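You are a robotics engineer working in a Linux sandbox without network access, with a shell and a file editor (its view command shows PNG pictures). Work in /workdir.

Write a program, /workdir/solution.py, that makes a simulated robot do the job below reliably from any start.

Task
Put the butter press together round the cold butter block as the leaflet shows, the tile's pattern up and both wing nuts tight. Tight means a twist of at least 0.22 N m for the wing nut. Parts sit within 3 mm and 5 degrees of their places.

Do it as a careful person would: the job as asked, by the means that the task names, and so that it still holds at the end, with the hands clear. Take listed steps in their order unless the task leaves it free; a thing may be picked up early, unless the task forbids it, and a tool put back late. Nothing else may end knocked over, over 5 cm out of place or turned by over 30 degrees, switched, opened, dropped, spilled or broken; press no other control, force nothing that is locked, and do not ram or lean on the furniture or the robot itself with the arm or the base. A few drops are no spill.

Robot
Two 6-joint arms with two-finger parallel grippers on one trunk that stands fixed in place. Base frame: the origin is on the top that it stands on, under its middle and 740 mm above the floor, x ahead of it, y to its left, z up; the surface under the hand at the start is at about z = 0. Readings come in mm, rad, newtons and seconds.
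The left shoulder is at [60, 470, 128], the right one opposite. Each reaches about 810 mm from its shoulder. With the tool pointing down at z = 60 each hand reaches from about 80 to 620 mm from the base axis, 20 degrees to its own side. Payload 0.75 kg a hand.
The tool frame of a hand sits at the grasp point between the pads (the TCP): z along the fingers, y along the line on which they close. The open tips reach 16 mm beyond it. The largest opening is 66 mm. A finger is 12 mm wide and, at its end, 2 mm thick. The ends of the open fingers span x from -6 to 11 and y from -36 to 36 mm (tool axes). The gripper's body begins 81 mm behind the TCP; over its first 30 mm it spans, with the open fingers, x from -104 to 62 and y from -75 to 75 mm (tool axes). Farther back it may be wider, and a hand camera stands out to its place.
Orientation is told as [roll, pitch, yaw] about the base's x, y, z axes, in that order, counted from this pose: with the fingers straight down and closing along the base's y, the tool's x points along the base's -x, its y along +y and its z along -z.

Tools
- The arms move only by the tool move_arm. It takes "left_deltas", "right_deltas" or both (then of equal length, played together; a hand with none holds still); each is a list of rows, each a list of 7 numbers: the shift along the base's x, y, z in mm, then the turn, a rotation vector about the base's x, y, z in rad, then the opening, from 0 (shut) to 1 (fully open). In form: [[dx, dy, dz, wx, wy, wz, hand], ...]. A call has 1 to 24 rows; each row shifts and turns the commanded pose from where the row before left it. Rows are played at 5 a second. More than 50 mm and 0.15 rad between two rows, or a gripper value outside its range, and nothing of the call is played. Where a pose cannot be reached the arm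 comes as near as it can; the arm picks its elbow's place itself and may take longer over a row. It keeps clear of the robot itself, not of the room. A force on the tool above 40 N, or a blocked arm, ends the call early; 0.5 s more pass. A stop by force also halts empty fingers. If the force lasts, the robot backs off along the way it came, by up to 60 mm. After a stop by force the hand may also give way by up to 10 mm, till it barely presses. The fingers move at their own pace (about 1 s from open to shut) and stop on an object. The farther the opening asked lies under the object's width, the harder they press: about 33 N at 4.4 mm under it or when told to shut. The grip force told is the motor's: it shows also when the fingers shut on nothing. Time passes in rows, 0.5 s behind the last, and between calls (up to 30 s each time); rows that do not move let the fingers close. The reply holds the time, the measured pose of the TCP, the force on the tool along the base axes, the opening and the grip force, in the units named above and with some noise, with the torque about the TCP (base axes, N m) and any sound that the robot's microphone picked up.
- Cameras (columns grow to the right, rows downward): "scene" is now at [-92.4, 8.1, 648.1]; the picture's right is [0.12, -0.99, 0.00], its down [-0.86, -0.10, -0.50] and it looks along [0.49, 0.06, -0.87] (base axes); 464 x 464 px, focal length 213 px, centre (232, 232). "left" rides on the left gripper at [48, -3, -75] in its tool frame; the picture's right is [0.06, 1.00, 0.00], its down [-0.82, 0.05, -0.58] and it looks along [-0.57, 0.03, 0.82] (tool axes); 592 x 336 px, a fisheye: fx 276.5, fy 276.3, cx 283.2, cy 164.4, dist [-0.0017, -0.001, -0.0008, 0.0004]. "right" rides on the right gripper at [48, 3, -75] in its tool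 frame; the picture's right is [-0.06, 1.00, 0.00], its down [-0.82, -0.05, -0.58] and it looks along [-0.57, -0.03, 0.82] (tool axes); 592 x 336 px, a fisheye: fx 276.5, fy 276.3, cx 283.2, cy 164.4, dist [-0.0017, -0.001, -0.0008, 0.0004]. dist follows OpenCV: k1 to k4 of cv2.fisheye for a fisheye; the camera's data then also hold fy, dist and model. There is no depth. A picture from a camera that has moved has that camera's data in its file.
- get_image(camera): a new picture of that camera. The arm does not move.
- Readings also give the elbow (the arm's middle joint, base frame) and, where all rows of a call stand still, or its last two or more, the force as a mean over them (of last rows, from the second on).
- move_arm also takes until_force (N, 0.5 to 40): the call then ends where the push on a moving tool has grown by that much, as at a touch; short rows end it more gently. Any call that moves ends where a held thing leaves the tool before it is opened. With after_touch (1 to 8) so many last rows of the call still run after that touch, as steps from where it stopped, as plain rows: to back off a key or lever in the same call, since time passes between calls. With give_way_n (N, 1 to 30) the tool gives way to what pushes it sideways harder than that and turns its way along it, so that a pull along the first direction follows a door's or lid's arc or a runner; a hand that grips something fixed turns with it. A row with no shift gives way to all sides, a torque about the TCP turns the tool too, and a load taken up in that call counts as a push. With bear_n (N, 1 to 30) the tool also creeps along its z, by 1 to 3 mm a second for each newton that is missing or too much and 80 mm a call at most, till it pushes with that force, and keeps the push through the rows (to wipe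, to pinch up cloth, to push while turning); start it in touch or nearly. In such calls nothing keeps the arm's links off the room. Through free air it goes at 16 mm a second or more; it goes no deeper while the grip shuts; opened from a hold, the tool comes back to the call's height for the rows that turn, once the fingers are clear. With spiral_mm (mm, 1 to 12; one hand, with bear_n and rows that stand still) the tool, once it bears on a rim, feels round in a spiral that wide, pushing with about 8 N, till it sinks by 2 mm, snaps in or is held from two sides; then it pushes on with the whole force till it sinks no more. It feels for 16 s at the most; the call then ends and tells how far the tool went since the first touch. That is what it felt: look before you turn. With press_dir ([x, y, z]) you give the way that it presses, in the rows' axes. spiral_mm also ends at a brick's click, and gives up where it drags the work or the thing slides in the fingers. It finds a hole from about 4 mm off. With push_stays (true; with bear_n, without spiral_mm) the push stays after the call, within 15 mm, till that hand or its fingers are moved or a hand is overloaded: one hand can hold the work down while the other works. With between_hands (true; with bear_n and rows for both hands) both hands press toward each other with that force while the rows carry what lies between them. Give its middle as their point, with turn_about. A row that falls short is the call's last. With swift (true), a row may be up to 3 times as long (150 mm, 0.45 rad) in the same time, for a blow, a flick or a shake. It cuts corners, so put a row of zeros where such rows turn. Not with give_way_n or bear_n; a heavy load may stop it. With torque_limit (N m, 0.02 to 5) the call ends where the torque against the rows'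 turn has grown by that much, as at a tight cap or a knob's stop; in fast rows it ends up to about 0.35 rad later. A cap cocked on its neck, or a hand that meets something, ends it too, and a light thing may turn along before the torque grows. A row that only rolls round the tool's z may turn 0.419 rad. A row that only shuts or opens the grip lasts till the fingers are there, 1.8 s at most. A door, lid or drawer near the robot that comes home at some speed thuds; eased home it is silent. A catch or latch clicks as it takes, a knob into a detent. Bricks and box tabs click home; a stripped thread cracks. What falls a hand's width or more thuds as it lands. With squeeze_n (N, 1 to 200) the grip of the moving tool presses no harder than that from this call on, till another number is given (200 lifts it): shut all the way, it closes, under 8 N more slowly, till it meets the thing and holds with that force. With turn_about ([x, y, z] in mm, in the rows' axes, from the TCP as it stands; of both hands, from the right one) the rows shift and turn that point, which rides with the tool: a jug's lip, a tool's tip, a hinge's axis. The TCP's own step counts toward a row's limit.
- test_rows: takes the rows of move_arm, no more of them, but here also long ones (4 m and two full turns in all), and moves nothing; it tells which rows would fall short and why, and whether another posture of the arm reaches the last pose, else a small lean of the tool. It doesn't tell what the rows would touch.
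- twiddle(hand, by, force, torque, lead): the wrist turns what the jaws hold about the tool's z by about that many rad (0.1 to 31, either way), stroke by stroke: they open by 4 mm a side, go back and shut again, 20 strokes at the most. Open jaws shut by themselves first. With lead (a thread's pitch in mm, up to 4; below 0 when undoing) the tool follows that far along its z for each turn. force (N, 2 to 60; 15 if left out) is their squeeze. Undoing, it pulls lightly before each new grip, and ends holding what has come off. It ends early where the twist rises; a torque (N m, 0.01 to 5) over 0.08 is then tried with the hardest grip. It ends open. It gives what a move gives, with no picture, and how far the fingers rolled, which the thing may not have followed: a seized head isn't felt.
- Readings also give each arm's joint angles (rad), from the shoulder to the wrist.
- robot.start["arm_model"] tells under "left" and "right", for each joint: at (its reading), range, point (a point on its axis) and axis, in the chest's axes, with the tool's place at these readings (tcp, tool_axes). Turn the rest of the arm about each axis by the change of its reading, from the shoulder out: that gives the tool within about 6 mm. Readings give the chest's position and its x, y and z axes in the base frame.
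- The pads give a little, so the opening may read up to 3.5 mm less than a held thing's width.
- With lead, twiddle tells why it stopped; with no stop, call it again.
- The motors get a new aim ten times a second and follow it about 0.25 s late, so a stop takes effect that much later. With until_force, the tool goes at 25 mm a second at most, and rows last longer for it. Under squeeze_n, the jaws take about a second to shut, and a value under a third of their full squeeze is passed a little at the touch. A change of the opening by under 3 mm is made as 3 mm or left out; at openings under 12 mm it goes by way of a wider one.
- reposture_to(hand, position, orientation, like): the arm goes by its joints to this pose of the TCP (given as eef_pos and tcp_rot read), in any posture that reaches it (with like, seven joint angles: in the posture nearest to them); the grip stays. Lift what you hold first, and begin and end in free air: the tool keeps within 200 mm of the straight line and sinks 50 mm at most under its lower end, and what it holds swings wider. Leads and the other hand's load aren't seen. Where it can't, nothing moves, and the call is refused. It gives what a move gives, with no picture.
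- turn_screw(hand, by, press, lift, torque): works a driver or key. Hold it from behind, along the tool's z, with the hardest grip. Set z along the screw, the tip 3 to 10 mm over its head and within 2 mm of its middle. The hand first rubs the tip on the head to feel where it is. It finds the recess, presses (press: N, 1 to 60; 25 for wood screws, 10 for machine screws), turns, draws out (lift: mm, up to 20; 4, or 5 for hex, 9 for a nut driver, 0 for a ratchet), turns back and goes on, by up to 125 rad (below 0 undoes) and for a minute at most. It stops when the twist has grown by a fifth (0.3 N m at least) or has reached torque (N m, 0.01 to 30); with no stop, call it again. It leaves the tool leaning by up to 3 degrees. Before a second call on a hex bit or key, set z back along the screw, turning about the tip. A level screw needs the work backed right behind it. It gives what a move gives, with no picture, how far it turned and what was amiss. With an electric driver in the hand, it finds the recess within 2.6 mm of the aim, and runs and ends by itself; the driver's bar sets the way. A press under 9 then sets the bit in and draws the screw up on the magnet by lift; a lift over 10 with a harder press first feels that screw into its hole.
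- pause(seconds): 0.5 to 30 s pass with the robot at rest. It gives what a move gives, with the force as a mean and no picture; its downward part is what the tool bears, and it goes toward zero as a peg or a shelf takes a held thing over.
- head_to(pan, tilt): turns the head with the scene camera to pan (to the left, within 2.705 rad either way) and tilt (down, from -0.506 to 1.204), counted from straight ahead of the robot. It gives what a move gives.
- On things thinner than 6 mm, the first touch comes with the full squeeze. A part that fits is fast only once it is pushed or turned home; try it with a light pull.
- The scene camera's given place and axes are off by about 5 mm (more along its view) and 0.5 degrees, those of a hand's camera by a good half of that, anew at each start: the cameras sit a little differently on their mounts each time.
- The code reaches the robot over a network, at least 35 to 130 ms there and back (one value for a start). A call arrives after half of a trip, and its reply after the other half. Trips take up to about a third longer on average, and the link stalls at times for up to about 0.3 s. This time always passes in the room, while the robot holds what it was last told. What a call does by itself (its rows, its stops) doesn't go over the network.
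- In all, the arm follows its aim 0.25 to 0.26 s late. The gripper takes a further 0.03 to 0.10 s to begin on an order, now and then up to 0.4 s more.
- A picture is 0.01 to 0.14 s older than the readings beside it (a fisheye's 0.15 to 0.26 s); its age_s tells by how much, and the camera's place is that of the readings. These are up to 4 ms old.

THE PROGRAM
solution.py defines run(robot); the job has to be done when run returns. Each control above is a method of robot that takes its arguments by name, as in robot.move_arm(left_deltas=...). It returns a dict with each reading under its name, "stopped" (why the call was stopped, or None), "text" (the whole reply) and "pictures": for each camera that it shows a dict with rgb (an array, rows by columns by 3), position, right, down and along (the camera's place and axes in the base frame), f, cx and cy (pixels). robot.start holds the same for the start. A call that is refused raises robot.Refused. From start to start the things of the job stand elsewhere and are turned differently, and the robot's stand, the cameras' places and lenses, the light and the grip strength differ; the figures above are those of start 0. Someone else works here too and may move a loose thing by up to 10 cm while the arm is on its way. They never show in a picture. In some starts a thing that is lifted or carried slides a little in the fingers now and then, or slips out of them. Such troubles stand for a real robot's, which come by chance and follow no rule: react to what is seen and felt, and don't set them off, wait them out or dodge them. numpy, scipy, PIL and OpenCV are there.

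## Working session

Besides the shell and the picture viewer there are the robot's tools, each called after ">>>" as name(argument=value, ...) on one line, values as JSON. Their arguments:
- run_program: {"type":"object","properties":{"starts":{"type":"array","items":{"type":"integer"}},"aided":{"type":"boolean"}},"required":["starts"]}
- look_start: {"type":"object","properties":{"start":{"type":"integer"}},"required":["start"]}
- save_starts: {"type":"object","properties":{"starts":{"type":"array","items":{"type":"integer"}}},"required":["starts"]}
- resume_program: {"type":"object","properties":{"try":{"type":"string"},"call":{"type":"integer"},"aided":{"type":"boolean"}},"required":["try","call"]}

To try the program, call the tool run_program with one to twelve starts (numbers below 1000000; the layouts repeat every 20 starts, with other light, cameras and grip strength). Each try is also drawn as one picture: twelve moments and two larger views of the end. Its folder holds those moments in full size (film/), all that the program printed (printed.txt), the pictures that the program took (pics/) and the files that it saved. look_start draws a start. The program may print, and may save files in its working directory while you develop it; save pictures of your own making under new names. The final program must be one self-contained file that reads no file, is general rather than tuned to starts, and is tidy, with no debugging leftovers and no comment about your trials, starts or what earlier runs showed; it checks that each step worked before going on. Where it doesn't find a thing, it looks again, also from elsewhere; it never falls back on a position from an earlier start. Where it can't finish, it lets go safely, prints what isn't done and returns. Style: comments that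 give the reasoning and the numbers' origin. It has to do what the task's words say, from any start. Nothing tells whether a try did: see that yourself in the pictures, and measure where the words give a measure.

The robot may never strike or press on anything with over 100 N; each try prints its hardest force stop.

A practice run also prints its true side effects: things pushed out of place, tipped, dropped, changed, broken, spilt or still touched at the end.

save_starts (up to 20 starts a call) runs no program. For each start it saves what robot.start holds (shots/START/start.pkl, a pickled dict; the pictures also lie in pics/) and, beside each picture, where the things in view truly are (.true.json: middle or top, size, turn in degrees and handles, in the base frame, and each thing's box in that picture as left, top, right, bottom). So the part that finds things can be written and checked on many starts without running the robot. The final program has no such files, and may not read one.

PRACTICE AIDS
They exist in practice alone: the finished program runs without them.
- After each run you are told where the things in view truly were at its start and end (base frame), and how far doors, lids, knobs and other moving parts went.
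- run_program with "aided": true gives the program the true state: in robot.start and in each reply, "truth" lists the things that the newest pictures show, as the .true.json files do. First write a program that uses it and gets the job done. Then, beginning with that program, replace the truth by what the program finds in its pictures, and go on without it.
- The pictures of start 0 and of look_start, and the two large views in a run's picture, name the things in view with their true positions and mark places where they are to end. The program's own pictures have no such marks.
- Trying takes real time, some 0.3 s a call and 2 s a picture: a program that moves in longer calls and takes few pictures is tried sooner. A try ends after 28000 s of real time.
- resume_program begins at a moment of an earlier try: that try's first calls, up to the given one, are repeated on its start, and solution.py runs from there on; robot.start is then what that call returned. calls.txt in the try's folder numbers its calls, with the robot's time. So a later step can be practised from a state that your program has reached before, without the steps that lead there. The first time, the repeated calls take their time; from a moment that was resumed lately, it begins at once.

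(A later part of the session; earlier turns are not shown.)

```bash
cd /workdir; cat dev/p6_job.py
```

```text
from p5_table import *  # DEV

# ---------------------------------------------------------------------------
# The job
# ---------------------------------------------------------------------------

ATTEMPTS = 8
# A push of 2 N finds a rim, and is too light to turn a part in the fingers.
FEEL = dict(bear_n=2.0, press_dir=[0, 0, -1])
# A full grip on the very edge of a part shoots it away like a pip.
GENTLE = 12


class Job(Table):

    # -- Sliding the base to where both arms reach all of it ----------------

    def awkward(self, base):
        """Beyond 520 mm from its shoulder a hand can hardly point down, and
        the gripper needs room between the near rod and the post."""
        far = [np.linalg.norm((base @ seat)[:2, 3] - self.hand_for(kind).shoulder[:2]) - 520
               for kind in KINDS for seat in kind.seats]
        near = [135 - np.linalg.norm(apply(base, (i * ROD_X, 0, 0))[:2]) for i in BOTH]
        return np.sum(np.square(np.maximum(far + near + near, 0))) / 50

    def plan_slide(self):
        """The hand, its grip, and the poses of the base on a clear way to the
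        best free spot; nothing if that is hardly better than where it is."""
        start = flat(self.right.base)
        points = np.vstack([part.points[::3] for part in self.loose] + [apply(mat, MAT.points) for mat in self.mats]
                           + [apply(self.leaflet, CARD[CARD[:, 2] < 30]), POST[POST[:, 2] < 10]])

        def crowded(base):
            room = np.max(np.abs(apply(inv(base), points)[:, :2]) - BASE.half[:2], 1).min()
            return max(18 - room, 0) ** 2 / 10

        goal = min((shift(x, y) @ turn(z=yaw) for x, y, yaw in product(
            range(200, 251, 10), range(-10, 61, 10), np.arange(-0.5, 0, 0.1))),
            key=lambda base: self.awkward(base) + crowded(base))
        log("slide", self.awkward(start), "->", self.awkward(goal), crowded(goal), mm(goal))
        if self.awkward(start) < self.awkward(goal) + 10:
            return None
        plans = []
        for detour, flip in product(np.linspace(0, 1, 100), ring(2)):
            x, y, yaw = detour * self.random.uniform(-1, 1, 3) * (70, 70, 0.7)
            via = shift(x, y) @ between(start, goal @ flip, 0.5) @ turn(z=yaw)
            path = []
            for a, b in ((start, via), (via, goal @ flip)):
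                count = int(max(distance(a, b) / 12, abs(heading(inv(a) @ b)) / 0.08)) + 1
                path += [between(a, b, (i + 1) / count) for i in range(count)]
            plans.append((len(path) / 3 + sum(map(crowded, path)), path))
        cost, path = min(plans, key=lambda plan: plan[0])
        # The fingers go into the two slots, leaning so that the body passes the rods.
        hand, grip = min(product(self.hands, [flip @ tips(z=23, lean=0.19) for flip in ring(2)]),
                         key=lambda pair: max(pair[0].strain(base @ pair[1]) for base in [start, *path]))
        log(" plan", cost, len(path), hand.side, max(hand.strain(base @ grip) for base in [start, *path]))
        return hand, grip, path

    def slide_base(self):
        for _ in range(4):
            plan = self.plan_slide()
            if plan is None:
                break
            self.drag(*plan)
        for hand in self.hands:
            hand.base = hand.base @ turn(z=np.pi * (hand.base[0, 0] < 0))
        if self.awkward(self.right.base) > 150:
            raise Mishap("the base does not come within reach")

    def drag(self, hand, grip, path):
        self.other(hand).park()
        self.go(hand, shift(z=45) @ hand.base @ grip, 62)
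        self.see_base(hand)
        if distance(hand.base, path[0]) > 30:
            raise Mishap("the base has been moved")
        hand.settle(shift(z=14) @ hand.base @ grip, within=1, tries=3)
        hand.play([hand.command(shift(z=-1.5) @ hand.base @ grip)], pace=5, still=2)
        log(" at grip", mm(inv(hand.base @ grip) @ hand.tool), hand.force)
        hand.play([], 0, still=6, squeeze_n=200)
        hand.aim, grip = hand.read(), inv(hand.base) @ hand.tool
        # The soft arm trails by up to 50 mm, so the command takes a lead. In z
        # the lead takes a little of the base's weight.
        lead, now = np.zeros(4), hand.base
        for wanted in path + path[-1:] * 3:
            if hand.width < 50:
                break
            lead[2] += np.clip(0.4 * (hand.force[2] + 5), -3, 4)
            hand.play([hand.command(shift(*lead[:3]) @ wanted @ turn(z=lead[3]) @ grip)], pace=8, still=1)
            now = hand.tool @ inv(grip)
            lead += 0.6 * np.r_[wanted[:2, 3] - now[:2, 3], 0, heading(inv(now) @ wanted)]
        log(" dragged", mm(inv(wanted) @ now), lead, hand.force, hand.width)
        self.base_moved(hand, flat(now))
        hand.play([hand.command(shift(z=3) @ hand.base @ grip)], pace=10, still=2)
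        hand.play([], 62, still=4)
        hand.slide((0, 0, 60), FULL_OPENING, pace=8)
        before = hand.base
        self.see_base(hand, [0.01, 0.01, 0.04, 5, 5, 1.5])
        seen, hand.base = hand.base, before
        self.base_moved(hand, seen)
        log(" base now", mm(seen), DEV.truth(None))

    # -- Taking a part ------------------------------------------------------

    def above_ground(self, tool, *widths):
        """A pose, raised as far as the fingertips need while they close."""
        corners = apply(tool, [finger(TIP_CORNERS, side, width) for side in BOTH for width in widths])
        return shift(z=max(np.max(self.ground(corners) + 0.5 - corners[..., 2]), 0)) @ tool

    def final_grips(self, part):
        """Grips that take a part the way it is put in."""
        kind = part.kind
        if slope(part.place) < 0.8:
            for spin in ring(kind.symmetry):
                tool = part.place @ spin @ kind.grip
                raised = self.above_ground(tool, kind.width, kind.opening)
                yield Grip(distance(tool, raised) + 10 * abs(tool[2, 1]), raised, kind.width, kind.opening, part.place @ spin)

    def turning_grips(self, part):
        """Grips that pinch a part at some lean, to set it down at another."""
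        kind, leans = part.kind, np.arange(-0.9, 0.91, 0.1)
        ups = np.array([pointing_down(0, lean)[2, :3] for lean in leans])
        for ends in apply(part.place, np.reshape(kind.pinches, (-1, 2, 3))):
            for a, b in (ends, ends[::-1]):
                width = np.linalg.norm(b - a)
                x, y, z = (b - a) / width
                for roll, lean in product([0, z / 2, z], leans) if abs(z) < 0.45 else ():
                    # The tips' lower corner goes 8 mm below the pinch, if it can.
                    attitude = turn(z=np.arctan2(-x, y)) @ turn(x=roll) @ pointing_down(0, lean)
                    tool = shift(*(a + b) / 2 - (0, 0, 8)) @ attitude @ shift(-4 - np.clip(10 * lean, -5, 5), 0, -17)
                    raised = self.above_ground(tool, width, width + 5)
                    depth = 9.5 - distance(tool, raised) - abs(z - roll) * width / 2
                    left_to_do = np.min(kind.unrest(ups @ (inv(tool) @ part.place)[:3, :3]) + 3 * leans ** 2)
                    yield Grip(max(4 - depth, 0) ** 2 / 2 + 8 * abs(z - roll) + left_to_do + lean ** 2,
                               raised, width, width + kind.room, part.place, depth < 5)

    def grasp(self, hand, part, grip):
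        kind, shape = part.kind, part.kind.shape
        self.go(hand, shift(z=32) @ grip.tool, min(grip.opening + 10, FULL_OPENING))
        hand.settle(shift(z=20) @ grip.tool, within=1.5, tries=3)
        # A last look from the very posture of the grip. It tells little of depth.
        picture = hand.look()
        picture.others = self.things(hand, part)
        found = search([picture], shape, grip.place, [0.01, 0.01, 0.01, 1.5, 1.5, 1.5])
        DEV.draw(self, picture, shape, found.place)  # DEV
        moved = shift(*(apply(found.place, shape.middle) - part.middle) * (1, 1, 0.5))
        log(" near", found.score, moved[:3, 3])
        if found.score < kind.plain - 0.1:
            self.lose(part)
        part.place, tool = moved @ grip.place, moved @ grip.tool
        hand.play(hand.line(hand.aim, hand.command(tool)), grip.opening, pace=8, still=2)
        if grip.low:
            hand.play([], grip.width + 5, still=2)
            hand.play([], still=3, **FEEL)
            hand.slide((0, 0, 2), still=0)
        at = mm(inv(tool) @ hand.tool)  # DEV
        hand.play([], 0, still=8, squeeze_n=min(kind.squeeze, GENTLE) if grip.low else kind.squeeze)
        log(" shut", hand.width, at, hand.force)
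        if abs(hand.width + 1 - grip.width) > 5:
            raise Mishap(f"the fingers did not close on the {kind.name}")
        self.loose.remove(part)
        hand.held, hand.grip = kind, inv(tool) @ part.place
        hand.hold(inv(hand.tool) @ part.place)
        hand.rise(35)

    def lay_down(self, hand):
        """Sets the load down on a free spot of a mat: upright if the arm can
        lean far enough, else lying across the arm, ready for the next grip."""
        kind, shape = hand.held, hand.held.shape
        picture = hand.look()
        found = search([picture], shape, hand.tool @ hand.grip, [0.06, 0.06, 0.06, 2, 2, 2])
        DEV.draw(self, picture, shape, found.place)  # DEV
        log(" in hand", found.score, mm(inv(hand.tool @ hand.grip) @ found.place))
        if found.score > 0.55:
            hand.grip = inv(hand.tool) @ found.place
        obstacles = self.obstacles(hand)[:, :2]
        spot = max((apply(mat, (x, y, MAT_TOP)) for mat in self.mats for x, y in product(range(-80, 81, 20), repeat=2)),
                   key=lambda spot: min(np.linalg.norm(obstacles - spot[:2], axis=1).min(), 130)
                   - 0.3 * abs(np.linalg.norm(spot - hand.shoulder) - 370))
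        outward, opening, grips = (spot - hand.shoulder)[:2], hand.width + 2 + kind.room, []
        for yaw, lean in product(np.arange(16) * np.pi / 8, np.arange(-1, 1.01, 0.04)):
            part = Part(kind, pointing_down(yaw, lean) @ hand.grip)
            down = shift(*spot - (*part.middle[:2], part.points[:, 2].min()))
            tool = self.above_ground(down @ pointing_down(yaw, lean), hand.width, opening)
            cost = kind.unrest(part.place[2, :3]) + 5 * abs(part.place[:2, 2] @ outward) / np.linalg.norm(outward)
            grips.append(Grip(cost + distance(tool, down), tool, hand.width, opening))
        cost, tool, *_ = self.choose(hand, grips)
        part = Part(kind, tool @ hand.grip)
        log(" lay", cost, spot, "slope", slope(part.place), "lean", np.arcsin(-tool[2, 0]))
        self.go(hand, shift(z=25) @ tool)
        hand.settle(shift(z=10) @ tool, within=2, tries=2)
        hand.play([hand.command(shift(z=-0.5) @ tool)], pace=4, still=2)
        hand.play([], hand.width + 8, still=5)
        hand.held = None
        self.loose.append(part)
        hand.play([], opening, still=2)
        hand.rise(40)
        return part

    def pick(self, hand, part):
        """Takes a part the way it is put in, turning it over first if need be."""
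        for _ in range(5):
            self.inspect(hand, part)
            final = self.choose(hand, self.final_grips(part), part)
            turning = self.choose(hand, self.turning_grips(part) if final.cost > 10 else [], part)
            log(" grips", final.cost, turning.cost, turning.width, turning.low)
            if min(final.cost, turning.cost) > 60:
                break
            if final.cost < turning.cost + 10:
                return self.grasp(hand, part, final)
            self.grasp(hand, part, turning)
            part = self.lay_down(hand)
        raise Mishap(f"there is no grip on the {part.kind.name}")

    # -- Putting a part in --------------------------------------------------

    def watch(self, hand):
        """Brings a hand to where it sees the press obliquely, from its side."""
        views = [Grip(10 * abs(angle - 0.95), flat(hand.base) @ turn(z=-angle * hand.outward) @ tips(x=-185, z=60, lean=0.7))
                 for angle in (0.75, 0.95, 1.15)]
        view = self.choose(hand, views).tool
        if distance(hand.tool, view) > 20:
            self.go(hand, view, FULL_OPENING)
            hand.slide((0, 0, 0))
            self.see_base(hand, [0.01, 0.01, 0.01, 4, 4, 3])

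    def measure(self, hand):
        """Sees where the base is, and how the load sits in the fingers. A
        hand's own camera sees most loads edge on, so the other one helps."""
        kind = hand.held
        if hand.width < 0.6 * kind.width:
            raise Mishap(f"the {kind.name} has slipped")
        picture = self.see_base(hand, [0.002, 0.002, 0.006, 1.5, 1.5, 0.5])
        if not kind.own_eye:
            picture = self.see_base(self.other(hand))
        base, doubt = picture.hand.base, np.array([0.006, 0.06, 0.006, 3, 0.3, 2])
        # The pads centre the load, so the doubt lies in the plane between them.
        if abs(hand.grip[1, 0]) > 0.7:
            doubt = doubt[[1, 0, 2, 4, 3, 5]]
        found = search([self.hide(picture, hand)], kind.shape, base @ self.load(hand), doubt)
        if found.score < 0.6:
            slid = search([picture], kind.shape, base @ self.load(hand), 3 * doubt, 8)
            found = slid if slid.score > found.score + 0.1 else found
        DEV.draw(self, picture, kind.shape, found.place)  # DEV
        grip = inv(hand.tool) @ hand.base @ inv(base) @ found.place
        log(" held", found.score, mm(inv(hand.grip) @ grip))
        if found.score > kind.plain:
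            hand.hold(grip)

    def over(self, hand, seat):
        """The load's pose, counted from its seat."""
        return inv(seat) @ self.load(hand)

    def feel_in(self, hand, seat, lean):
        """Rests the leaning load on the rim and wiggles it till it sinks. The
        wiggle is wider than the arm's play, and sets it upright on the way."""
        kind = hand.held
        hand.play([], still=4, **FEEL)
        log(" press", mm(self.over(hand, seat)), hand.force)
        foot = flat(hand.base) @ shift(*(self.load(hand) @ shift(z=kind.foot))[:3, 3])
        middle = inv(foot) @ hand.aim

        def height():
            return self.over(hand, seat)[2, 3]

        def wiggle(row, size=1):
            x, y, spin = size * np.sin(2 * np.pi * row / np.array([48, -12, 8]))
            back = lean * np.clip(row / 12 - 1, 0, 1)
            return (foot @ shift(*np.sign(lean) * (9 * x, 5.5 * y))
                    @ turn(back[1], -back[0], min(2 / kind.shape.half[0], 0.04) * spin) @ middle)

        row = 0
        trace = []  # DEV
        while height() > kind.loose and row < 120:
            before = height()
            hand.play([wiggle(row + i + 1) for i in range(6)], **FEEL)
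            row += 6
            trace.append(round(height(), 1))  # DEV
            while kind.loose < height() < before - 5:
                before, row = height(), max(row, 24)
                hand.play([wiggle(row, 0)], still=4, **FEEL)
                trace.append(f"d{height():.1f}")  # DEV
        log("  ", *trace)
        # The arm gives by 1 mm for 2 N; the command comes up by as much.
        hand.play([shift(z=max(hand.force[2], 0) / 2) @ wiggle(24, 0)], pace=3, still=1)
        hand.aim = hand.read()

    def put(self, hand, seat):
        kind, obstacles = hand.held, self.obstacles(hand)
        seat = min((seat @ spin for spin in ring(kind.turns)), key=lambda seat: self.trouble(
            hand, hand.base @ shift(z=kind.loose) @ seat @ inv(hand.grip), kind.width + 4, obstacles))
        outward = np.where(seat[:2, 3] < 0, -1, 1)
        lean = outward * kind.lean
        leaning = shift(*seat[:3, 3]) @ shift(*outward * kind.aside) @ turn(-lean[1], lean[0]) @ pose(seat[:3, :3])

        def tool_at(height):
            return hand.base @ shift(z=height) @ leaning @ inv(hand.grip)

        self.go(hand, tool_at(kind.hover + 15))
        for _ in range(4):
            hand.settle(tool_at(kind.hover + 3), within=2, tries=2)
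            self.measure(hand)
            hand.settle(tool_at(kind.hover), within=0.8)
            if kind.hover > kind.entry + 10:
                for height in (kind.entry + 22, kind.entry + 4):
                    hand.aim = between(hand.aim, hand.read(), 0.7)
                    hand.play([hand.command(tool_at(height))], pace=8, still=2)
            log(" hover", mm(self.over(hand, seat)))
            self.feel_in(hand, seat, lean)
            log(" ->", mm(self.over(hand, seat)))
            # The part may have slid up in the fingers instead of going down.
            if self.over(hand, seat)[2, 3] < kind.loose + 1.5:
                self.measure(hand)
            if self.over(hand, seat)[2, 3] < kind.loose + 2.5:
                break
            hand.rise(kind.hover + 3 - self.over(hand, seat)[2, 3])
        else:
            raise Mishap(f"the {kind.name} does not go in")
        # The fingers open wide only when they are clear of the neighbours.
        hand.play([], kind.width + 4, still=5)
        hand.held, self.astray = None, hand.tool[:3, 3]
        hand.rise(18, pace=5)
        hand.slide((0, 0, 45), FULL_OPENING, still=4)
        if not self.sits(hand, kind, seat):
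            raise Mishap(f"the {kind.name} is not in its place")

    def sits(self, hand, kind, seat):
        """Whether a part is seen in its seat. One that is seen beside or above
        it is noted as loose."""
        pictures, shape = [], kind.shape
        for eye in [hand] if kind.own_eye else self.hands:
            picture = self.hide(self.see_base(eye))
            picture.camera = inv(eye.base) @ picture.camera
            picture.others = [(other, inv(eye.base) @ place) for other, place in picture.others]
            pictures.append(picture)
        spin = 0.3 if shape is NUT else 0.02
        found = search(pictures, shape, seat, [0.02, 0.02, spin, 1.5, 1.5, 2])
        if found.score < 0.65:
            high = search(pictures, shape, shift(z=10) @ seat, [0.08, 0.08, max(spin, 0.05), 4, 4, 8], 8)
            found = high if high.score > found.score + 0.1 else found
        for picture in pictures: DEV.draw(self, picture, shape, found.place)  # DEV
        miss = inv(seat @ shift(*shape.middle)) @ found.place @ shift(*shape.middle)
        log(" sits", found.score, mm(miss), DEV.truth(Part(kind, hand.base @ found.place)))
        if found.score < kind.plain - 0.1:
            return False
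        if np.linalg.norm(miss[:3, 3] * (1, 1, 0.7)) > 2.5 or slope(miss) > 0.07 + 1.5 / shape.half.max():
            self.loose.append(Part(kind, hand.base @ found.place))
            return False
        self.placed.append(Part(kind, shift(*found.place[:3, 3]) @ turn(z=heading(found.place))))
        return True

    def fit_part(self, kind, seat):
        log("==", kind.name, seat[:2, 3], "call", self.robot.n, "t", self.right.readings["t"])
        hand = self.hand_for(kind)
        if self.missing(kind) and np.linalg.norm(self.astray - (hand.base @ seat)[:3, 3]) < 120:
            # What was lost over its seat may have fallen into it.
            self.other(hand).park() if kind.own_eye else self.watch(self.other(hand))
            self.go(hand, min((hand.base @ shift(z=63) @ seat @ spin @ kind.grip for spin in ring(kind.turns)),
                              key=hand.strain), FULL_OPENING)
            if self.sits(hand, kind, seat):
                return
        while self.missing(kind):
            self.look_for(kind)
        # First what lies on the press, then what is nearest.
        part = min((part for part in self.loose if part.kind is kind), key=lambda part: np.linalg.norm(
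            part.middle - hand.shoulder) - 1000 * (distance(part.place, hand.base) < 150))
        if np.linalg.norm(part.middle - hand.shoulder) > max(np.linalg.norm(part.middle - self.other(hand).shoulder), 580):
            hand = self.other(hand)
        self.other(hand).park() if kind.own_eye else self.watch(self.other(hand))
        self.pick(hand, part)
        self.put(hand, seat)

    # -- The wing nuts ------------------------------------------------------

    def see_nut(self, hand, nut, spin):
        picture = self.hide(hand.look(), nut)
        found = search([picture], NUT, hand.base @ nut.place, [0.01, 0.01, spin, 1, 1, 2])
        if found.score < 0.55:
            found = best_of([found, search([picture], NUT, hand.base @ nut.place, [0.01, 0.01, 0.8, 2, 2, 3], 8)])
        DEV.draw(self, picture, NUT, found.place)  # DEV
        seen = inv(hand.base) @ found.place
        log("  nut", found.score, mm(inv(nut.place) @ seen)[2:], seen[2, 3] - COLLAR_TOP, DEV.truth(Part(nut.kind, found.place)))
        if found.score < 0.45:
            raise Mishap("a wing nut is not seen on its rod")
        nut.place = shift(*seen[:3, 3]) @ turn(z=heading(seen))

    def screw(self, nut, lowest=-4.0):
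        """Turns a nut down in half turns till it is tight or at a height."""
        log("== screw", lowest, "call", self.robot.n, "t", self.right.readings["t"])
        hand = self.hand_for(nut.kind)
        self.other(hand).park()
        obstacles = self.obstacles(hand, nut)

        def tool_at(wrist):
            tool = hand.base @ nut.place @ nut.kind.grip
            return tool @ turn(z=wrist - hand.joints(tool)[5])

        def start():
            return end - np.pi + (hand.joints(hand.base @ nut.place @ nut.kind.grip)[5] - end + 0.3) % np.pi - 0.3

        end = min(np.arange(0.6, 2.7, 0.2), key=lambda end: sum(
            self.trouble(hand, tool_at(end - back), 56, obstacles) for back in np.linspace(0, 3.4, 8)))
        self.go(hand, shift(z=40) @ tool_at(start()), 60)
        self.see_base(hand)
        self.see_nut(hand, nut, 0.15)
        hand.settle(shift(z=28) @ tool_at(start()), within=1, tries=3)
        for _ in range(24):
            hand.play([hand.command(tool_at(start()))], 56, pace=8, still=1)
            hand.play([], 0, still=3, squeeze_n=200)
            if hand.width < 36:
                raise Mishap("the fingers did not close on the wings")
            left = (nut.place[2, 3] - COLLAR_TOP - lowest) * 2 * np.pi / PITCH
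            angle, before = min(end - start(), left), hand.tool
            stopped = hand.roll(angle, 0.3 if nut.place[2, 3] > 120 else 0.08, sink=angle * 0.2, torque_limit=0.12)
            turned = (hand.joints(hand.tool) - hand.joints(before))[5]
            log(" stroke", angle, turned, hand.width, hand.force, hand.twist, stopped)
            nut.place = nut.place @ shift(z=-0.2 * turned) @ turn(z=-turned)
            if stopped:
                DEV.save("snug", self)  # DEV
                for k in range(30):
                    hand.roll(0.04, 0.05, still=2)
                    log("  ", (hand.joints(hand.tool) - hand.joints(before))[5], hand.width, hand.force, hand.twist, hand.readings.pop("sound", ""))
                    if hand.twist > 0.5: break
                nut.place = nut.place @ turn(z=turned - (hand.joints(hand.tool) - hand.joints(before))[5])
            hand.play([], 56, still=3)
            if stopped or angle == left:
                break
            hand.roll(start() - hand.joints(hand.tool)[5], 0.4, still=2)
            self.see_nut(hand, nut, 0.05)
            hand.aim = between(hand.aim, hand.read(), 0.8)
        hand.rise(35)

    # -- The whole ----------------------------------------------------------

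    def recover(self):
        """After a mishap: frees and lifts the hands, and lays down their loads."""
        for hand in self.hands:
            hand.aim = hand.read()
            if hand.held and hand.width < 5:
                hand.held, self.astray = None, hand.tool[:3, 3]
            if not hand.held:
                hand.play([], hand.width + 10, still=4)
            if hand.tool[2, 3] < 170:
                hand.rise(min(170 - hand.tool[2, 3], 80))
        for hand in self.hands:
            if hand.held:
                self.lay_down(hand)

    def persist(self, step, *arguments):
        """Does a step, and does it again after each mishap."""
        for attempt in range(ATTEMPTS):
            try:
                if attempt:
                    self.recover()
                    self.find_base(self.right)
                return step(*arguments)
            except Mishap as mishap:
                print(f"Trouble: {mishap}.")
        raise Mishap("too many attempts have failed")

    def assemble(self, kinds=KINDS):
        for kind in kinds:
            for seat in kind.seats:
                self.persist(self.fit_part, kind, seat)
                DEV.save(f"{len(self.placed)}", self)  # DEV
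        first, second = self.placed[-2:]
        self.persist(self.screw, first, 0.4)
        for nut in (second, first, second):
            self.persist(self.screw, nut)
```

```bash
cd /workdir; cat dev/p5_table.py; cat dev/aid.py dev/harness.py
```

```text
from p4_hand import *  # DEV

# ---------------------------------------------------------------------------
# The table: where things are, and where there is room
# ---------------------------------------------------------------------------

# Views (x, y outward, yaw toward the middle, lean) in which a hand sees every
# spot of its half of the table, and of the middle, at least twice.
VIEWS = [(150, 410, 1.2, -0.3), (190, 370, -0.1, -0.3), (370, 390, -0.6, -0.3), (430, 360, -0.5, -0.3),
         (320, 300, -0.8, -0.3), (280, 200, 0.0, -0.3), (360, 150, 1.0, -0.3), (320, 130, 1.8, -0.3),
         (230, 110, 1.2, -0.3), (250, 160, 0.7, 0.3)]
# The post that carries the head, and points that fill the gripper's room.
POST = np.array([(27 * np.cos(a), 27 * np.sin(a), z) for a in np.arange(16) * np.pi / 8 for z in range(0, 450, 15)])
GRIPPER = np.mgrid[-100:70:20, -70:71:20, -200:20:20].reshape(3, -1).T
GRIPPER = GRIPPER[gripper_depth(GRIPPER, FULL_OPENING) > 0]

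# A pose for the tool with its cost, the width that it meets there, its opening
# on the way, the pose of the part that it takes, and whether it has to feel
# for the ground.
Grip = namedtuple("Grip", "cost tool width opening place low", defaults=[0, FULL_OPENING, None, False])


def grid(hand, cell, first=-160):
    """Points on the table, from beyond its middle to a hand's own side."""
    ys = np.sort(hand.outward * np.arange(first, 600, cell))
    return np.stack(np.meshgrid(np.arange(40, 640, cell), ys, 0.0, indexing="ij"), -1)[:, :, 0]


def fit_freely(picture, shape, guess, doubt):
    """A fit that owes nothing to its guess."""
    return fit([picture], shape, search([picture], shape, guess, doubt).place, ANY_POSE)


def best_views(pictures, shape, place, count=4):
    """The pictures that show the most of a shape at a pose."""
    worth = {picture: picture.outline(shape, place)[3] / distance(picture.camera, place) ** 2 for picture in pictures}
    return sorted(pictures, key=worth.get)[-count:]


class Table:
    def __init__(self, robot):
        self.robot, readings = robot, dict(robot.start)
        self.hands = self.right, self.left = [Hand(robot, side, readings) for side in ("right", "left")]
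        self.mats, self.leaflet = [], None
        self.loose, self.placed = [], []
        # Spots where a kind was thought to be, and was not.
        self.blanks = []
        # Where a part went astray last.
        self.astray = np.zeros(3)
        self.random = np.random.default_rng(0)

    def other(self, hand):
        return self.left if hand is self.right else self.right

    def hand_for(self, kind):
        return self.left if kind.side == "left" else self.right

    # -- Room ---------------------------------------------------------------

    def ground(self, points):
        """The height of the table, or of a mat, under points."""
        on = [np.all(np.abs(apply(inv(mat), points)[..., :2]) < MAT.half[:2] + 1.5, -1) for mat in self.mats]
        return MAT_TOP * np.any(on, 0)

    def things(self, hand, but=None):
        """The shape and pose of the base and of all parts that are not held."""
        return ([(BASE, hand.base)] + [(part.kind.shape, hand.base @ part.place) for part in self.placed if part is not but]
                + [(part.kind.shape, part.place) for part in self.loose if part is not but])

    def obstacles(self, hand, but=None):
        """Points of all that a hand must keep clear of."""
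        return np.vstack([apply(place, shape.points[::2]) for shape, place in self.things(hand, but)]
                         + [apply(self.leaflet, CARD), POST, apply(self.other(hand).tool, GRIPPER)])

    def trouble(self, hand, tool, opening, obstacles):
        """How much speaks against a pose: up to 5 is nothing to worry about."""
        depth = gripper_depth(apply(inv(tool), obstacles), opening).max()
        corners = apply(tool, BODY_CORNERS)
        return hand.strain(tool) + 2 * max(depth + 5, 0) + max(12 - np.min(corners[:, 2] - self.ground(corners)), 0)

    def choose(self, hand, grips, but=None):
        """The best of some grips, with its trouble added to its cost."""
        obstacles, best = self.obstacles(hand, but), Grip(np.inf, None)
        for grip in sorted(grips, key=lambda grip: grip.cost):
            if grip.cost < best.cost:
                cost = grip.cost + self.trouble(hand, grip.tool, grip.opening, obstacles)
                best = grip._replace(cost=cost) if cost < best.cost else best
        return best

    def go(self, hand, goal, opening=None):
        """Travels to a pose, as low as 15 mm of room all round allows, so that
        a load that slips has no long fall."""
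        obstacles = self.obstacles(hand)

        def is_clear(tool):
            clear = gripper_depth(apply(inv(tool), obstacles), FULL_OPENING).max() < -15
            if hand.held:
                shape = hand.held.shape
                beyond = np.abs(apply(inv(tool @ hand.grip), obstacles) - shape.middle) - shape.half
                clear &= beyond.max(1).min() > 15
            return clear

        # The boards stand 72 mm high; no loose part is higher, wherever it is.
        height = next((height for height in (90, 125)
                       if all(is_clear(hand.true(aim)) for aim in hand.route(goal, height)[1])), CLEAR_HEIGHT)
        hand.travel(goal, opening, height)

    # -- The first look round -----------------------------------------------

    def view(self, hand, x, y, yaw, lean, vary):
        """Goes to a survey view, or to one somewhat off it."""
        x, y, z, yaw = np.array([x, y, 240, yaw]) + vary * self.random.uniform(-1, 1, 4) * (25, 25, 20, 0.3)
        hand.travel(shift(x, y * hand.outward, z) @ pointing_down(-yaw * hand.outward, lean), FULL_OPENING)

    def sight_base(self, hand, pictures):
        """Sightings of the base. Each one betters the hand's calibration, and
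        with that the guess for the next."""
        hits = [(*scan([picture], BASE, np.eye(4), grid(hand, 4), 1)[0], picture) for picture in pictures]
        views = []
        for _, place, picture in sorted(hits, key=lambda hit: -hit[0]):
            if not views:
                # Both hands must mean the same end of it.
                if self.other(hand).base is not None and (inv(self.other(hand).base) @ place)[0, 0] < 0:
                    place = place @ turn(z=np.pi)
                found = fit_freely(picture, BASE, place, [0.04, 0.04, 0.03, 5, 5, 8])
            else:
                found = fit_freely(picture, BASE, hand.base, [0.015, 0.015, 0.025, 7, 7, 3])
            if found.score > 0.6 and found.share > 0.3:
                views.append(sighting(picture, BASE, found))
                hand.base, = calibrate([hand], [(BASE, views)])
                hand.update(pictures)
        log("base", hand.side, len(views))
        return views

    def sight_mat(self, hand, pictures):
        (_, place), = scan(pictures, MAT, np.eye(4), grid(hand, 4, 140), 1)
        place = search(best_views(pictures, MAT, place), MAT, place, [0.005, 0.005, 0.03, 4, 4, 2]).place
        fits = {picture: fit_freely(picture, MAT, place, [0.005, 0.005, 0.005, 2, 2, 2]) for picture in pictures}
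        return [sighting(picture, MAT, found) for picture, found in fits.items() if found.score > 0.6 and found.share > 0.3]

    def survey(self):
        """Calibrates both hands on the base and the mats, and finds all things."""
        pictures, base, mats = {}, [], []
        for hand in self.hands:
            hand.park()
        for hand in self.hands:
            for vary in (0, 1, 1):
                pictures[hand] = []
                for view in VIEWS:
                    self.view(hand, *view, vary)
                    pictures[hand].append(hand.snap())
                hand.park()
                hand.find_mount(pictures[hand])
                views, mat = self.sight_base(hand, pictures[hand]), self.sight_mat(hand, pictures[hand])
                if len(views) > 1 and len(mat) > 1:
                    break
            else:
                raise Mishap(f"the {hand.side} hand does not find the base and its mat")
            base += views
            mats.append((MAT, mat))
        base, *self.mats = calibrate(self.hands, [(BASE, base), *mats])
        for hand in self.hands:
            hand.base = base
            hand.update(pictures[hand])
        # The leaflet faces the robot from some 200 mm behind the base.
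        guess = shift(x=base[0, 3] + 195)
        views = best_views(sum(pictures.values(), []), LEAFLET, guess, 5)
        found = search(views, LEAFLET, guess, [0.001, 0.001, 0.02, 35, 45, 0.1], 8, 40000)
        self.leaflet = found.place
        log("leaflet", found.score, mm(found.place), "base", mm(base), *[(hand.offsets * 1e3).round() for hand in self.hands])
        for hand in self.hands:
            self.find(hand, pictures[hand], [kind for kind in KINDS if self.hand_for(kind) is hand])

    # -- Finding parts ------------------------------------------------------

    def missing(self, kind):
        held = sum(hand.held is kind for hand in self.hands)
        return len(kind.seats) - held - sum(part.kind is kind for part in self.loose + self.placed)

    def find(self, hand, pictures, kinds, fallen=False):
        """Looks in pictures for the missing parts of some kinds. All that is
        known is blanked out of them, and the largest parts come first."""
        ground = grid(hand, 2)
        ground[..., 2] = self.ground(ground)

        def blank(points):
            for picture in pictures:
                picture.free = picture.cover(points)

        blank(apply(self.leaflet, CARD))
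        for shape, place in self.things(hand):
            blank(apply(place, shape.points[shape.points[:, 2] < 70]))
        for kind in sorted(filter(self.missing, kinds), key=lambda kind: -kind.shape.half.max()):
            shape, count = kind.shape, self.missing(kind)
            rests = [rest for rest, _ in kind.rests][:None if fallen or shape in (COLLAR, NUT) else 1]
            fits = []
            for rest in rests:
                for _, place in scan(pictures, shape, rest, ground, count + 2, min(kind.alike(rest), 2), kind.tint):
                    # A mat's edge tilts a part that lies across it.
                    tilt = min(6 / shape.half[0], 0.12)
                    found = search(best_views(pictures, shape, place), shape, place, [tilt, tilt, 0.06, 2, 2, 2], 2, 3000)
                    part = Part(kind, found.place)
                    blanks = sum(other is kind and np.linalg.norm(spot - part.middle) < 20 for other, spot in self.blanks)
                    fits.append((found.score * min(found.share / 0.6, 1) - 0.15 * blanks, part))
            for score, part in sorted(fits, key=lambda pair: -pair[0]):
                apart = all(np.linalg.norm(part.middle - other.middle) > 22 for other in self.loose)
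                # From so far off, a part shows less plainly than from near by.
                if self.missing(kind) and apart and score > kind.plain - 0.15:
                    log(" found", kind.name, score, part.middle.round(), slope(part.place), DEV.truth(part))
                    self.loose.append(part)
                    blank(part.points)

    def look_for(self, kind):
        """Looks round again till a part of a kind is found, first with the
        hand and the views that are nearest to where it was last."""
        count, near = self.missing(kind), self.astray
        for hand in sorted(self.hands, key=lambda hand: np.linalg.norm(hand.shoulder - near)) * 2:
            self.other(hand).park()
            pictures = []
            for view in sorted(VIEWS, key=lambda view: np.hypot(view[0] - near[0], view[1] * hand.outward - near[1])):
                self.view(hand, *view, vary=1)
                pictures.append(hand.look())
                if len(pictures) in (5, len(VIEWS)):
                    self.find(hand, pictures, [kind], fallen=True)
                    if self.missing(kind) < count:
                        return
        raise Mishap(f"a {kind.name} is nowhere to be seen")

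    def inspect(self, hand, part):
        """Finds just how a loose part lies, from near by and from two sides."""
        kind, shape = part.kind, part.kind.shape
        rise = max(part.points[:, 2].max() - part.middle[2] + 45, 55)
        pictures, yaws = [], np.arange(16) * np.pi / 8
        for _ in range(2):
            view = self.choose(hand, [Grip(lean, shift(*part.middle) @ pointing_down(yaw, lean) @ shift(20, 0, -17 - rise))
                                      for yaw in yaws for lean in (0, 0.3, 0.6)]).tool
            yaws = heading(view) + np.pi + np.array([-1.3, -1, 1, 1.3])
            self.go(hand, view, FULL_OPENING)
            pictures.append(hand.look())
            pictures[-1].others = self.things(hand, part)
        tilt = min(4 / shape.half[0], 0.12)
        found = search(pictures, shape, part.place, [tilt, tilt, tilt, 4, 4, 3])
        if shape in (COLLAR, NUT) or found.score < kind.plain:
            turns = [spin @ rest for rest, _ in kind.rests
                     for spin in ring(16 // kind.alike(rest) + 1, 2 * np.pi / kind.alike(rest))]
            found = best_of([found, orient(pictures, shape, part.middle, turns, [0.12, 0.12, 0.12, 5, 5, 4])])
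        for picture in pictures: DEV.draw(self, picture, shape, found.place)  # DEV
        log(" seen", found.score, (apply(found.place, shape.middle) - part.middle).round(), "slope", slope(found.place), DEV.truth(Part(kind, found.place)))
        if found.score < kind.plain:
            self.lose(part)
        part.place = found.place
        # A slope is an error of the fit if the ground is even, or if it is slight.
        if slope(part.place) < (0.35 if np.ptp(self.ground(part.points)) == 0 else 2.5 / shape.half[0]):
            part.place = shift(*part.middle) @ turn(z=heading(part.place)) @ shift(*-shape.middle)

    def lose(self, part):
        self.loose.remove(part)
        self.blanks.append((part.kind, part.middle))
        self.astray = part.middle
        raise Mishap(f"the {part.kind.name} is not where it was")

    # -- Looking at the press -----------------------------------------------

    def load(self, hand):
        """The pose of what a hand holds, counted from the base."""
        return inv(hand.base) @ hand.tool @ hand.grip

    def hide(self, picture, but=None):
        """Tells a picture what stands in the way, all but a part, the base's
        shape or the load of a hand."""
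        base = picture.hand.base
        picture.others = [(part.kind.shape, base @ part.place) for part in self.placed if part is not but]
        picture.others += [(hand.held.shape, base @ self.load(hand)) for hand in self.hands if hand.held and hand is not but]
        picture.others += [(BASE, base)] * (but is not BASE)
        return picture

    def see_base(self, hand, doubt=(0.006, 0.006, 0.008, 2, 2, 1.5)):
        """Takes a picture, and from it where the base is for this hand."""
        picture = self.hide(hand.look(), BASE)
        found = search([picture], BASE, hand.base, doubt)
        for widen in (4, 10):
            if found.score < 0.6:
                rough = search([picture], BASE, hand.base, np.multiply(doubt, [1, 1, widen, widen, widen, 1]), 8)
                found = best_of([found, search([picture], BASE, rough.place, doubt)])
        if found.score < 0.6 or distance(found.place, hand.base) > 4: log("  base", hand.side, found.score, mm(inv(hand.base) @ found.place))  # DEV
        DEV.draw(self, picture, BASE, found.place)  # DEV
        if found.score < 0.45:
            raise Mishap("the base is not where it was")
        hand.base = found.place
        return picture

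    def find_base(self, hand):
        """Looks for the base from above, wherever it may have got to."""
        self.other(hand).park()
        for view in VIEWS[:4:-1]:
            self.view(hand, *view, vary=1)
            picture = hand.look()
            for _, place in [(0, hand.base)] + scan([picture], BASE, np.eye(4), grid(hand, 4), 2):
                place = place @ turn(z=np.pi * ((inv(hand.base) @ place)[0, 0] < 0))
                picture.others = [(part.kind.shape, place @ part.place) for part in self.placed]
                found = search([picture], BASE, place, [0.01, 0.01, 0.04, 5, 5, 2])
                if found.score > 0.62 and found.share > 0.2:
                    self.base_moved(hand, found.place)
                    return
        raise Mishap("the base is nowhere to be seen")

    def base_moved(self, hand, place):
        self.other(hand).base = flat(place @ inv(hand.base) @ self.other(hand).base)
        hand.base = place
from p6_job import *
import harness
NAMES={'pattern tile':'pattern tile','butter':'cold butter block','long board':'long side board','end board':'short end board','peg':'red peg','plunger bar':'plunger bar','collar':'spacer collar','wing nut':'wing nut'}
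class T: robot=None;seen={};job=None
def draw(job,picture,shape,place):
    picture.drawn=getattr(picture,'drawn',[])+[picture.outline(shape,place)[1]]
    im=cv2.resize(picture.rgb.astype(np.uint8),None,fx=2,fy=2,interpolation=cv2.INTER_CUBIC)
    for k,u in enumerate(picture.drawn):
        for a in u: cv2.circle(im,tuple(((a+.5)*2-.5).round().astype(int)),1,[(0,0,255),(255,0,255),(0,255,255)][k%3],-1)
    cv2.imwrite(f'm_{picture.n:04d}.jpg',im[::-1,::-1,::-1],[cv2.IMWRITE_JPEG_QUALITY,80])
def truth(part):
    """the nearest true thing of that kind, as last told"""
    tr=T.robot.truths
    if part is None: return [(t['centre'],t['yaw']) for t in tr if 'base' in t['name']][:1] or ''
    ts=[t for t in tr if t['name']==NAMES[part.kind.name]]
    if not ts: return ''
    t=min(ts,key=lambda t:np.linalg.norm(t['centre']-part.middle));d=part.middle-t['centre']
    return f"T[{d[0]:.0f},{d[1]:.0f},{d[2]:.0f}|z{t['centre'][2]:.0f} y{t['yaw']:.0f} t{t.get('tilt',0):.0f}]"
_snap=Hand.snap
def snap(self):
    p=_snap(self);p.n=self.robot.n;return p
Hand.snap=snap
DEV.draw=staticmethod(draw);DEV.truth=staticmethod(truth);DEV.save=staticmethod(lambda name,job:harness.save(name,job.robot,job,KINDS))
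def begin(robot):
    T.robot=robot;T.job=Job(robot);return T.job
def resume(run,name,robot):
    T.robot=robot;job=T.job=harness.restore(run,name,robot,KINDS);job.right.readings.update(robot.start);return job
def report(job):
    """true poses of the placed parts, counted from the true base"""
    tr=T.robot.truths;b=[t for t in tr if 'base' in t['name']]
    if not b: return
    B=shift(*b[0]['centre'][:2])@turn(z=np.radians(b[0]['yaw']))
    print('TRUE',*[f"{t['name'].split()[-1][:4]}({c[0]:.0f},{c[1]:.0f},{c[2]:.0f},t{t.get('tilt',0):.0f})" for t in tr if t['name'] in NAMES.values() for c in [apply(inv(B),t['centre'])] if abs(c[0])<125 and abs(c[1])<68])
"""records every call, so that a try can be replayed and examined offline"""
import pickle, sys, io, contextlib, traceback, time, cv2, numpy as np
def pack(o):
    if not isinstance(o,dict) or not o.get('pictures'): return o
    o=dict(o);o['pictures']={c:dict(p,rgb=cv2.imencode('.png',p['rgb'],[cv2.IMWRITE_PNG_COMPRESSION,1])[1]) for c,p in o['pictures'].items()};return o
def unpack(o):
    if not isinstance(o,dict) or not o.get('pictures'): return o
    o=dict(o);o['pictures']={c:dict(p,rgb=cv2.imdecode(p['rgb'],1)) for c,p in o['pictures'].items()};return o
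def note(s,o):
    new=o.get('truth') or []
    if new and o.get('pictures'): s.truths=new+[t for t in s.truths if not any(n['name']==t['name'] and (np.linalg.norm(np.subtract(n['centre'],t['centre']))<25 or 'base' in t['name']) for n in new)][:40]
class Rec:
    def __init__(s,robot):
        s._r=robot;s.spent={};s.start=robot.start;s.Refused=robot.Refused;s._f=open('log.pkl','wb');s.n=0;s.last=robot.start;s.truths=[];note(s,robot.start);s._w(('start',{},pack(robot.start)))
    def _w(s,x): pickle.dump(x,s._f);s._f.flush()
    def __getattr__(s,name):
        def call(**kw):
            s.n+=1
            t=time.time()
            try: o=getattr(s._r,name)(**kw);s.spent[name]=s.spent.get(name,0)+time.time()-t
            except s.Refused as e: s._w((name,kw,('refused',str(e))));raise
            s._w((name,kw,pack(o)));s.last=o;note(s,o);return o
        return call
def load(run):
    out=[]
    with open(run if run.endswith('.pkl') else f'/workdir/runs/{run}/log.pkl','rb') as f:
        while True:
            try: out.append(pickle.load(f))
            except (EOFError,pickle.UnpicklingError): return out
class End(BaseException): pass
class Replay:
    class Refused(Exception): pass
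    def __init__(s,run,upto=10**9): s.log=load(run);s.start=unpack(s.log[0][2]);s.n=0;s.upto=upto;s.last=s.start;s.truths=[];note(s,s.start)
    def __getattr__(s,name):
        def call(**kw):
            s.n+=1
            if s.n>=len(s.log) or s.n>s.upto or s.log[s.n][0]!=name: raise End(f'{s.n} {name}')
            o=s.log[s.n][2]
            if isinstance(o,tuple): raise s.Refused(o[1])
            s.last=o;note(s,o);return unpack(o)
        return call
def go(robot,fn):
    r=Rec(robot);t=time.time()
    with open('out.txt','w',buffering=1) as f, contextlib.redirect_stdout(f):
        try: fn(r)
        except Exception: traceback.print_exc(file=f)
    lines=open('out.txt').read().splitlines()
    print(f'{time.time()-t:.0f}s real, cpu {time.process_time():.0f}, mem {__import__("resource").getrusage(0).ru_maxrss//1024}',sum('Trouble' in l for l in lines),'troubles |',(lines[-1] if lines else '')[:200])

def save(name,robot,obj,kinds):
    class P(pickle.Pickler):
        def persistent_id(s,o):
            if isinstance(o,(Rec,Replay)): return 'robot'
            for i,k in enumerate(kinds):
                if o is k: return str(i)
    with open(f'cp_{name}.pkl','wb') as f: P(f).dump(obj)
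    with open('cp.txt','a') as f: print(name,robot.n,file=f)
def restore(run,name,robot,kinds):
    class U(pickle.Unpickler):
        def persistent_load(s,i): return robot if i=='robot' else kinds[int(i)]
    return U(open(f'/workdir/runs/{run}/cp_{name}.pkl','rb')).load()
```

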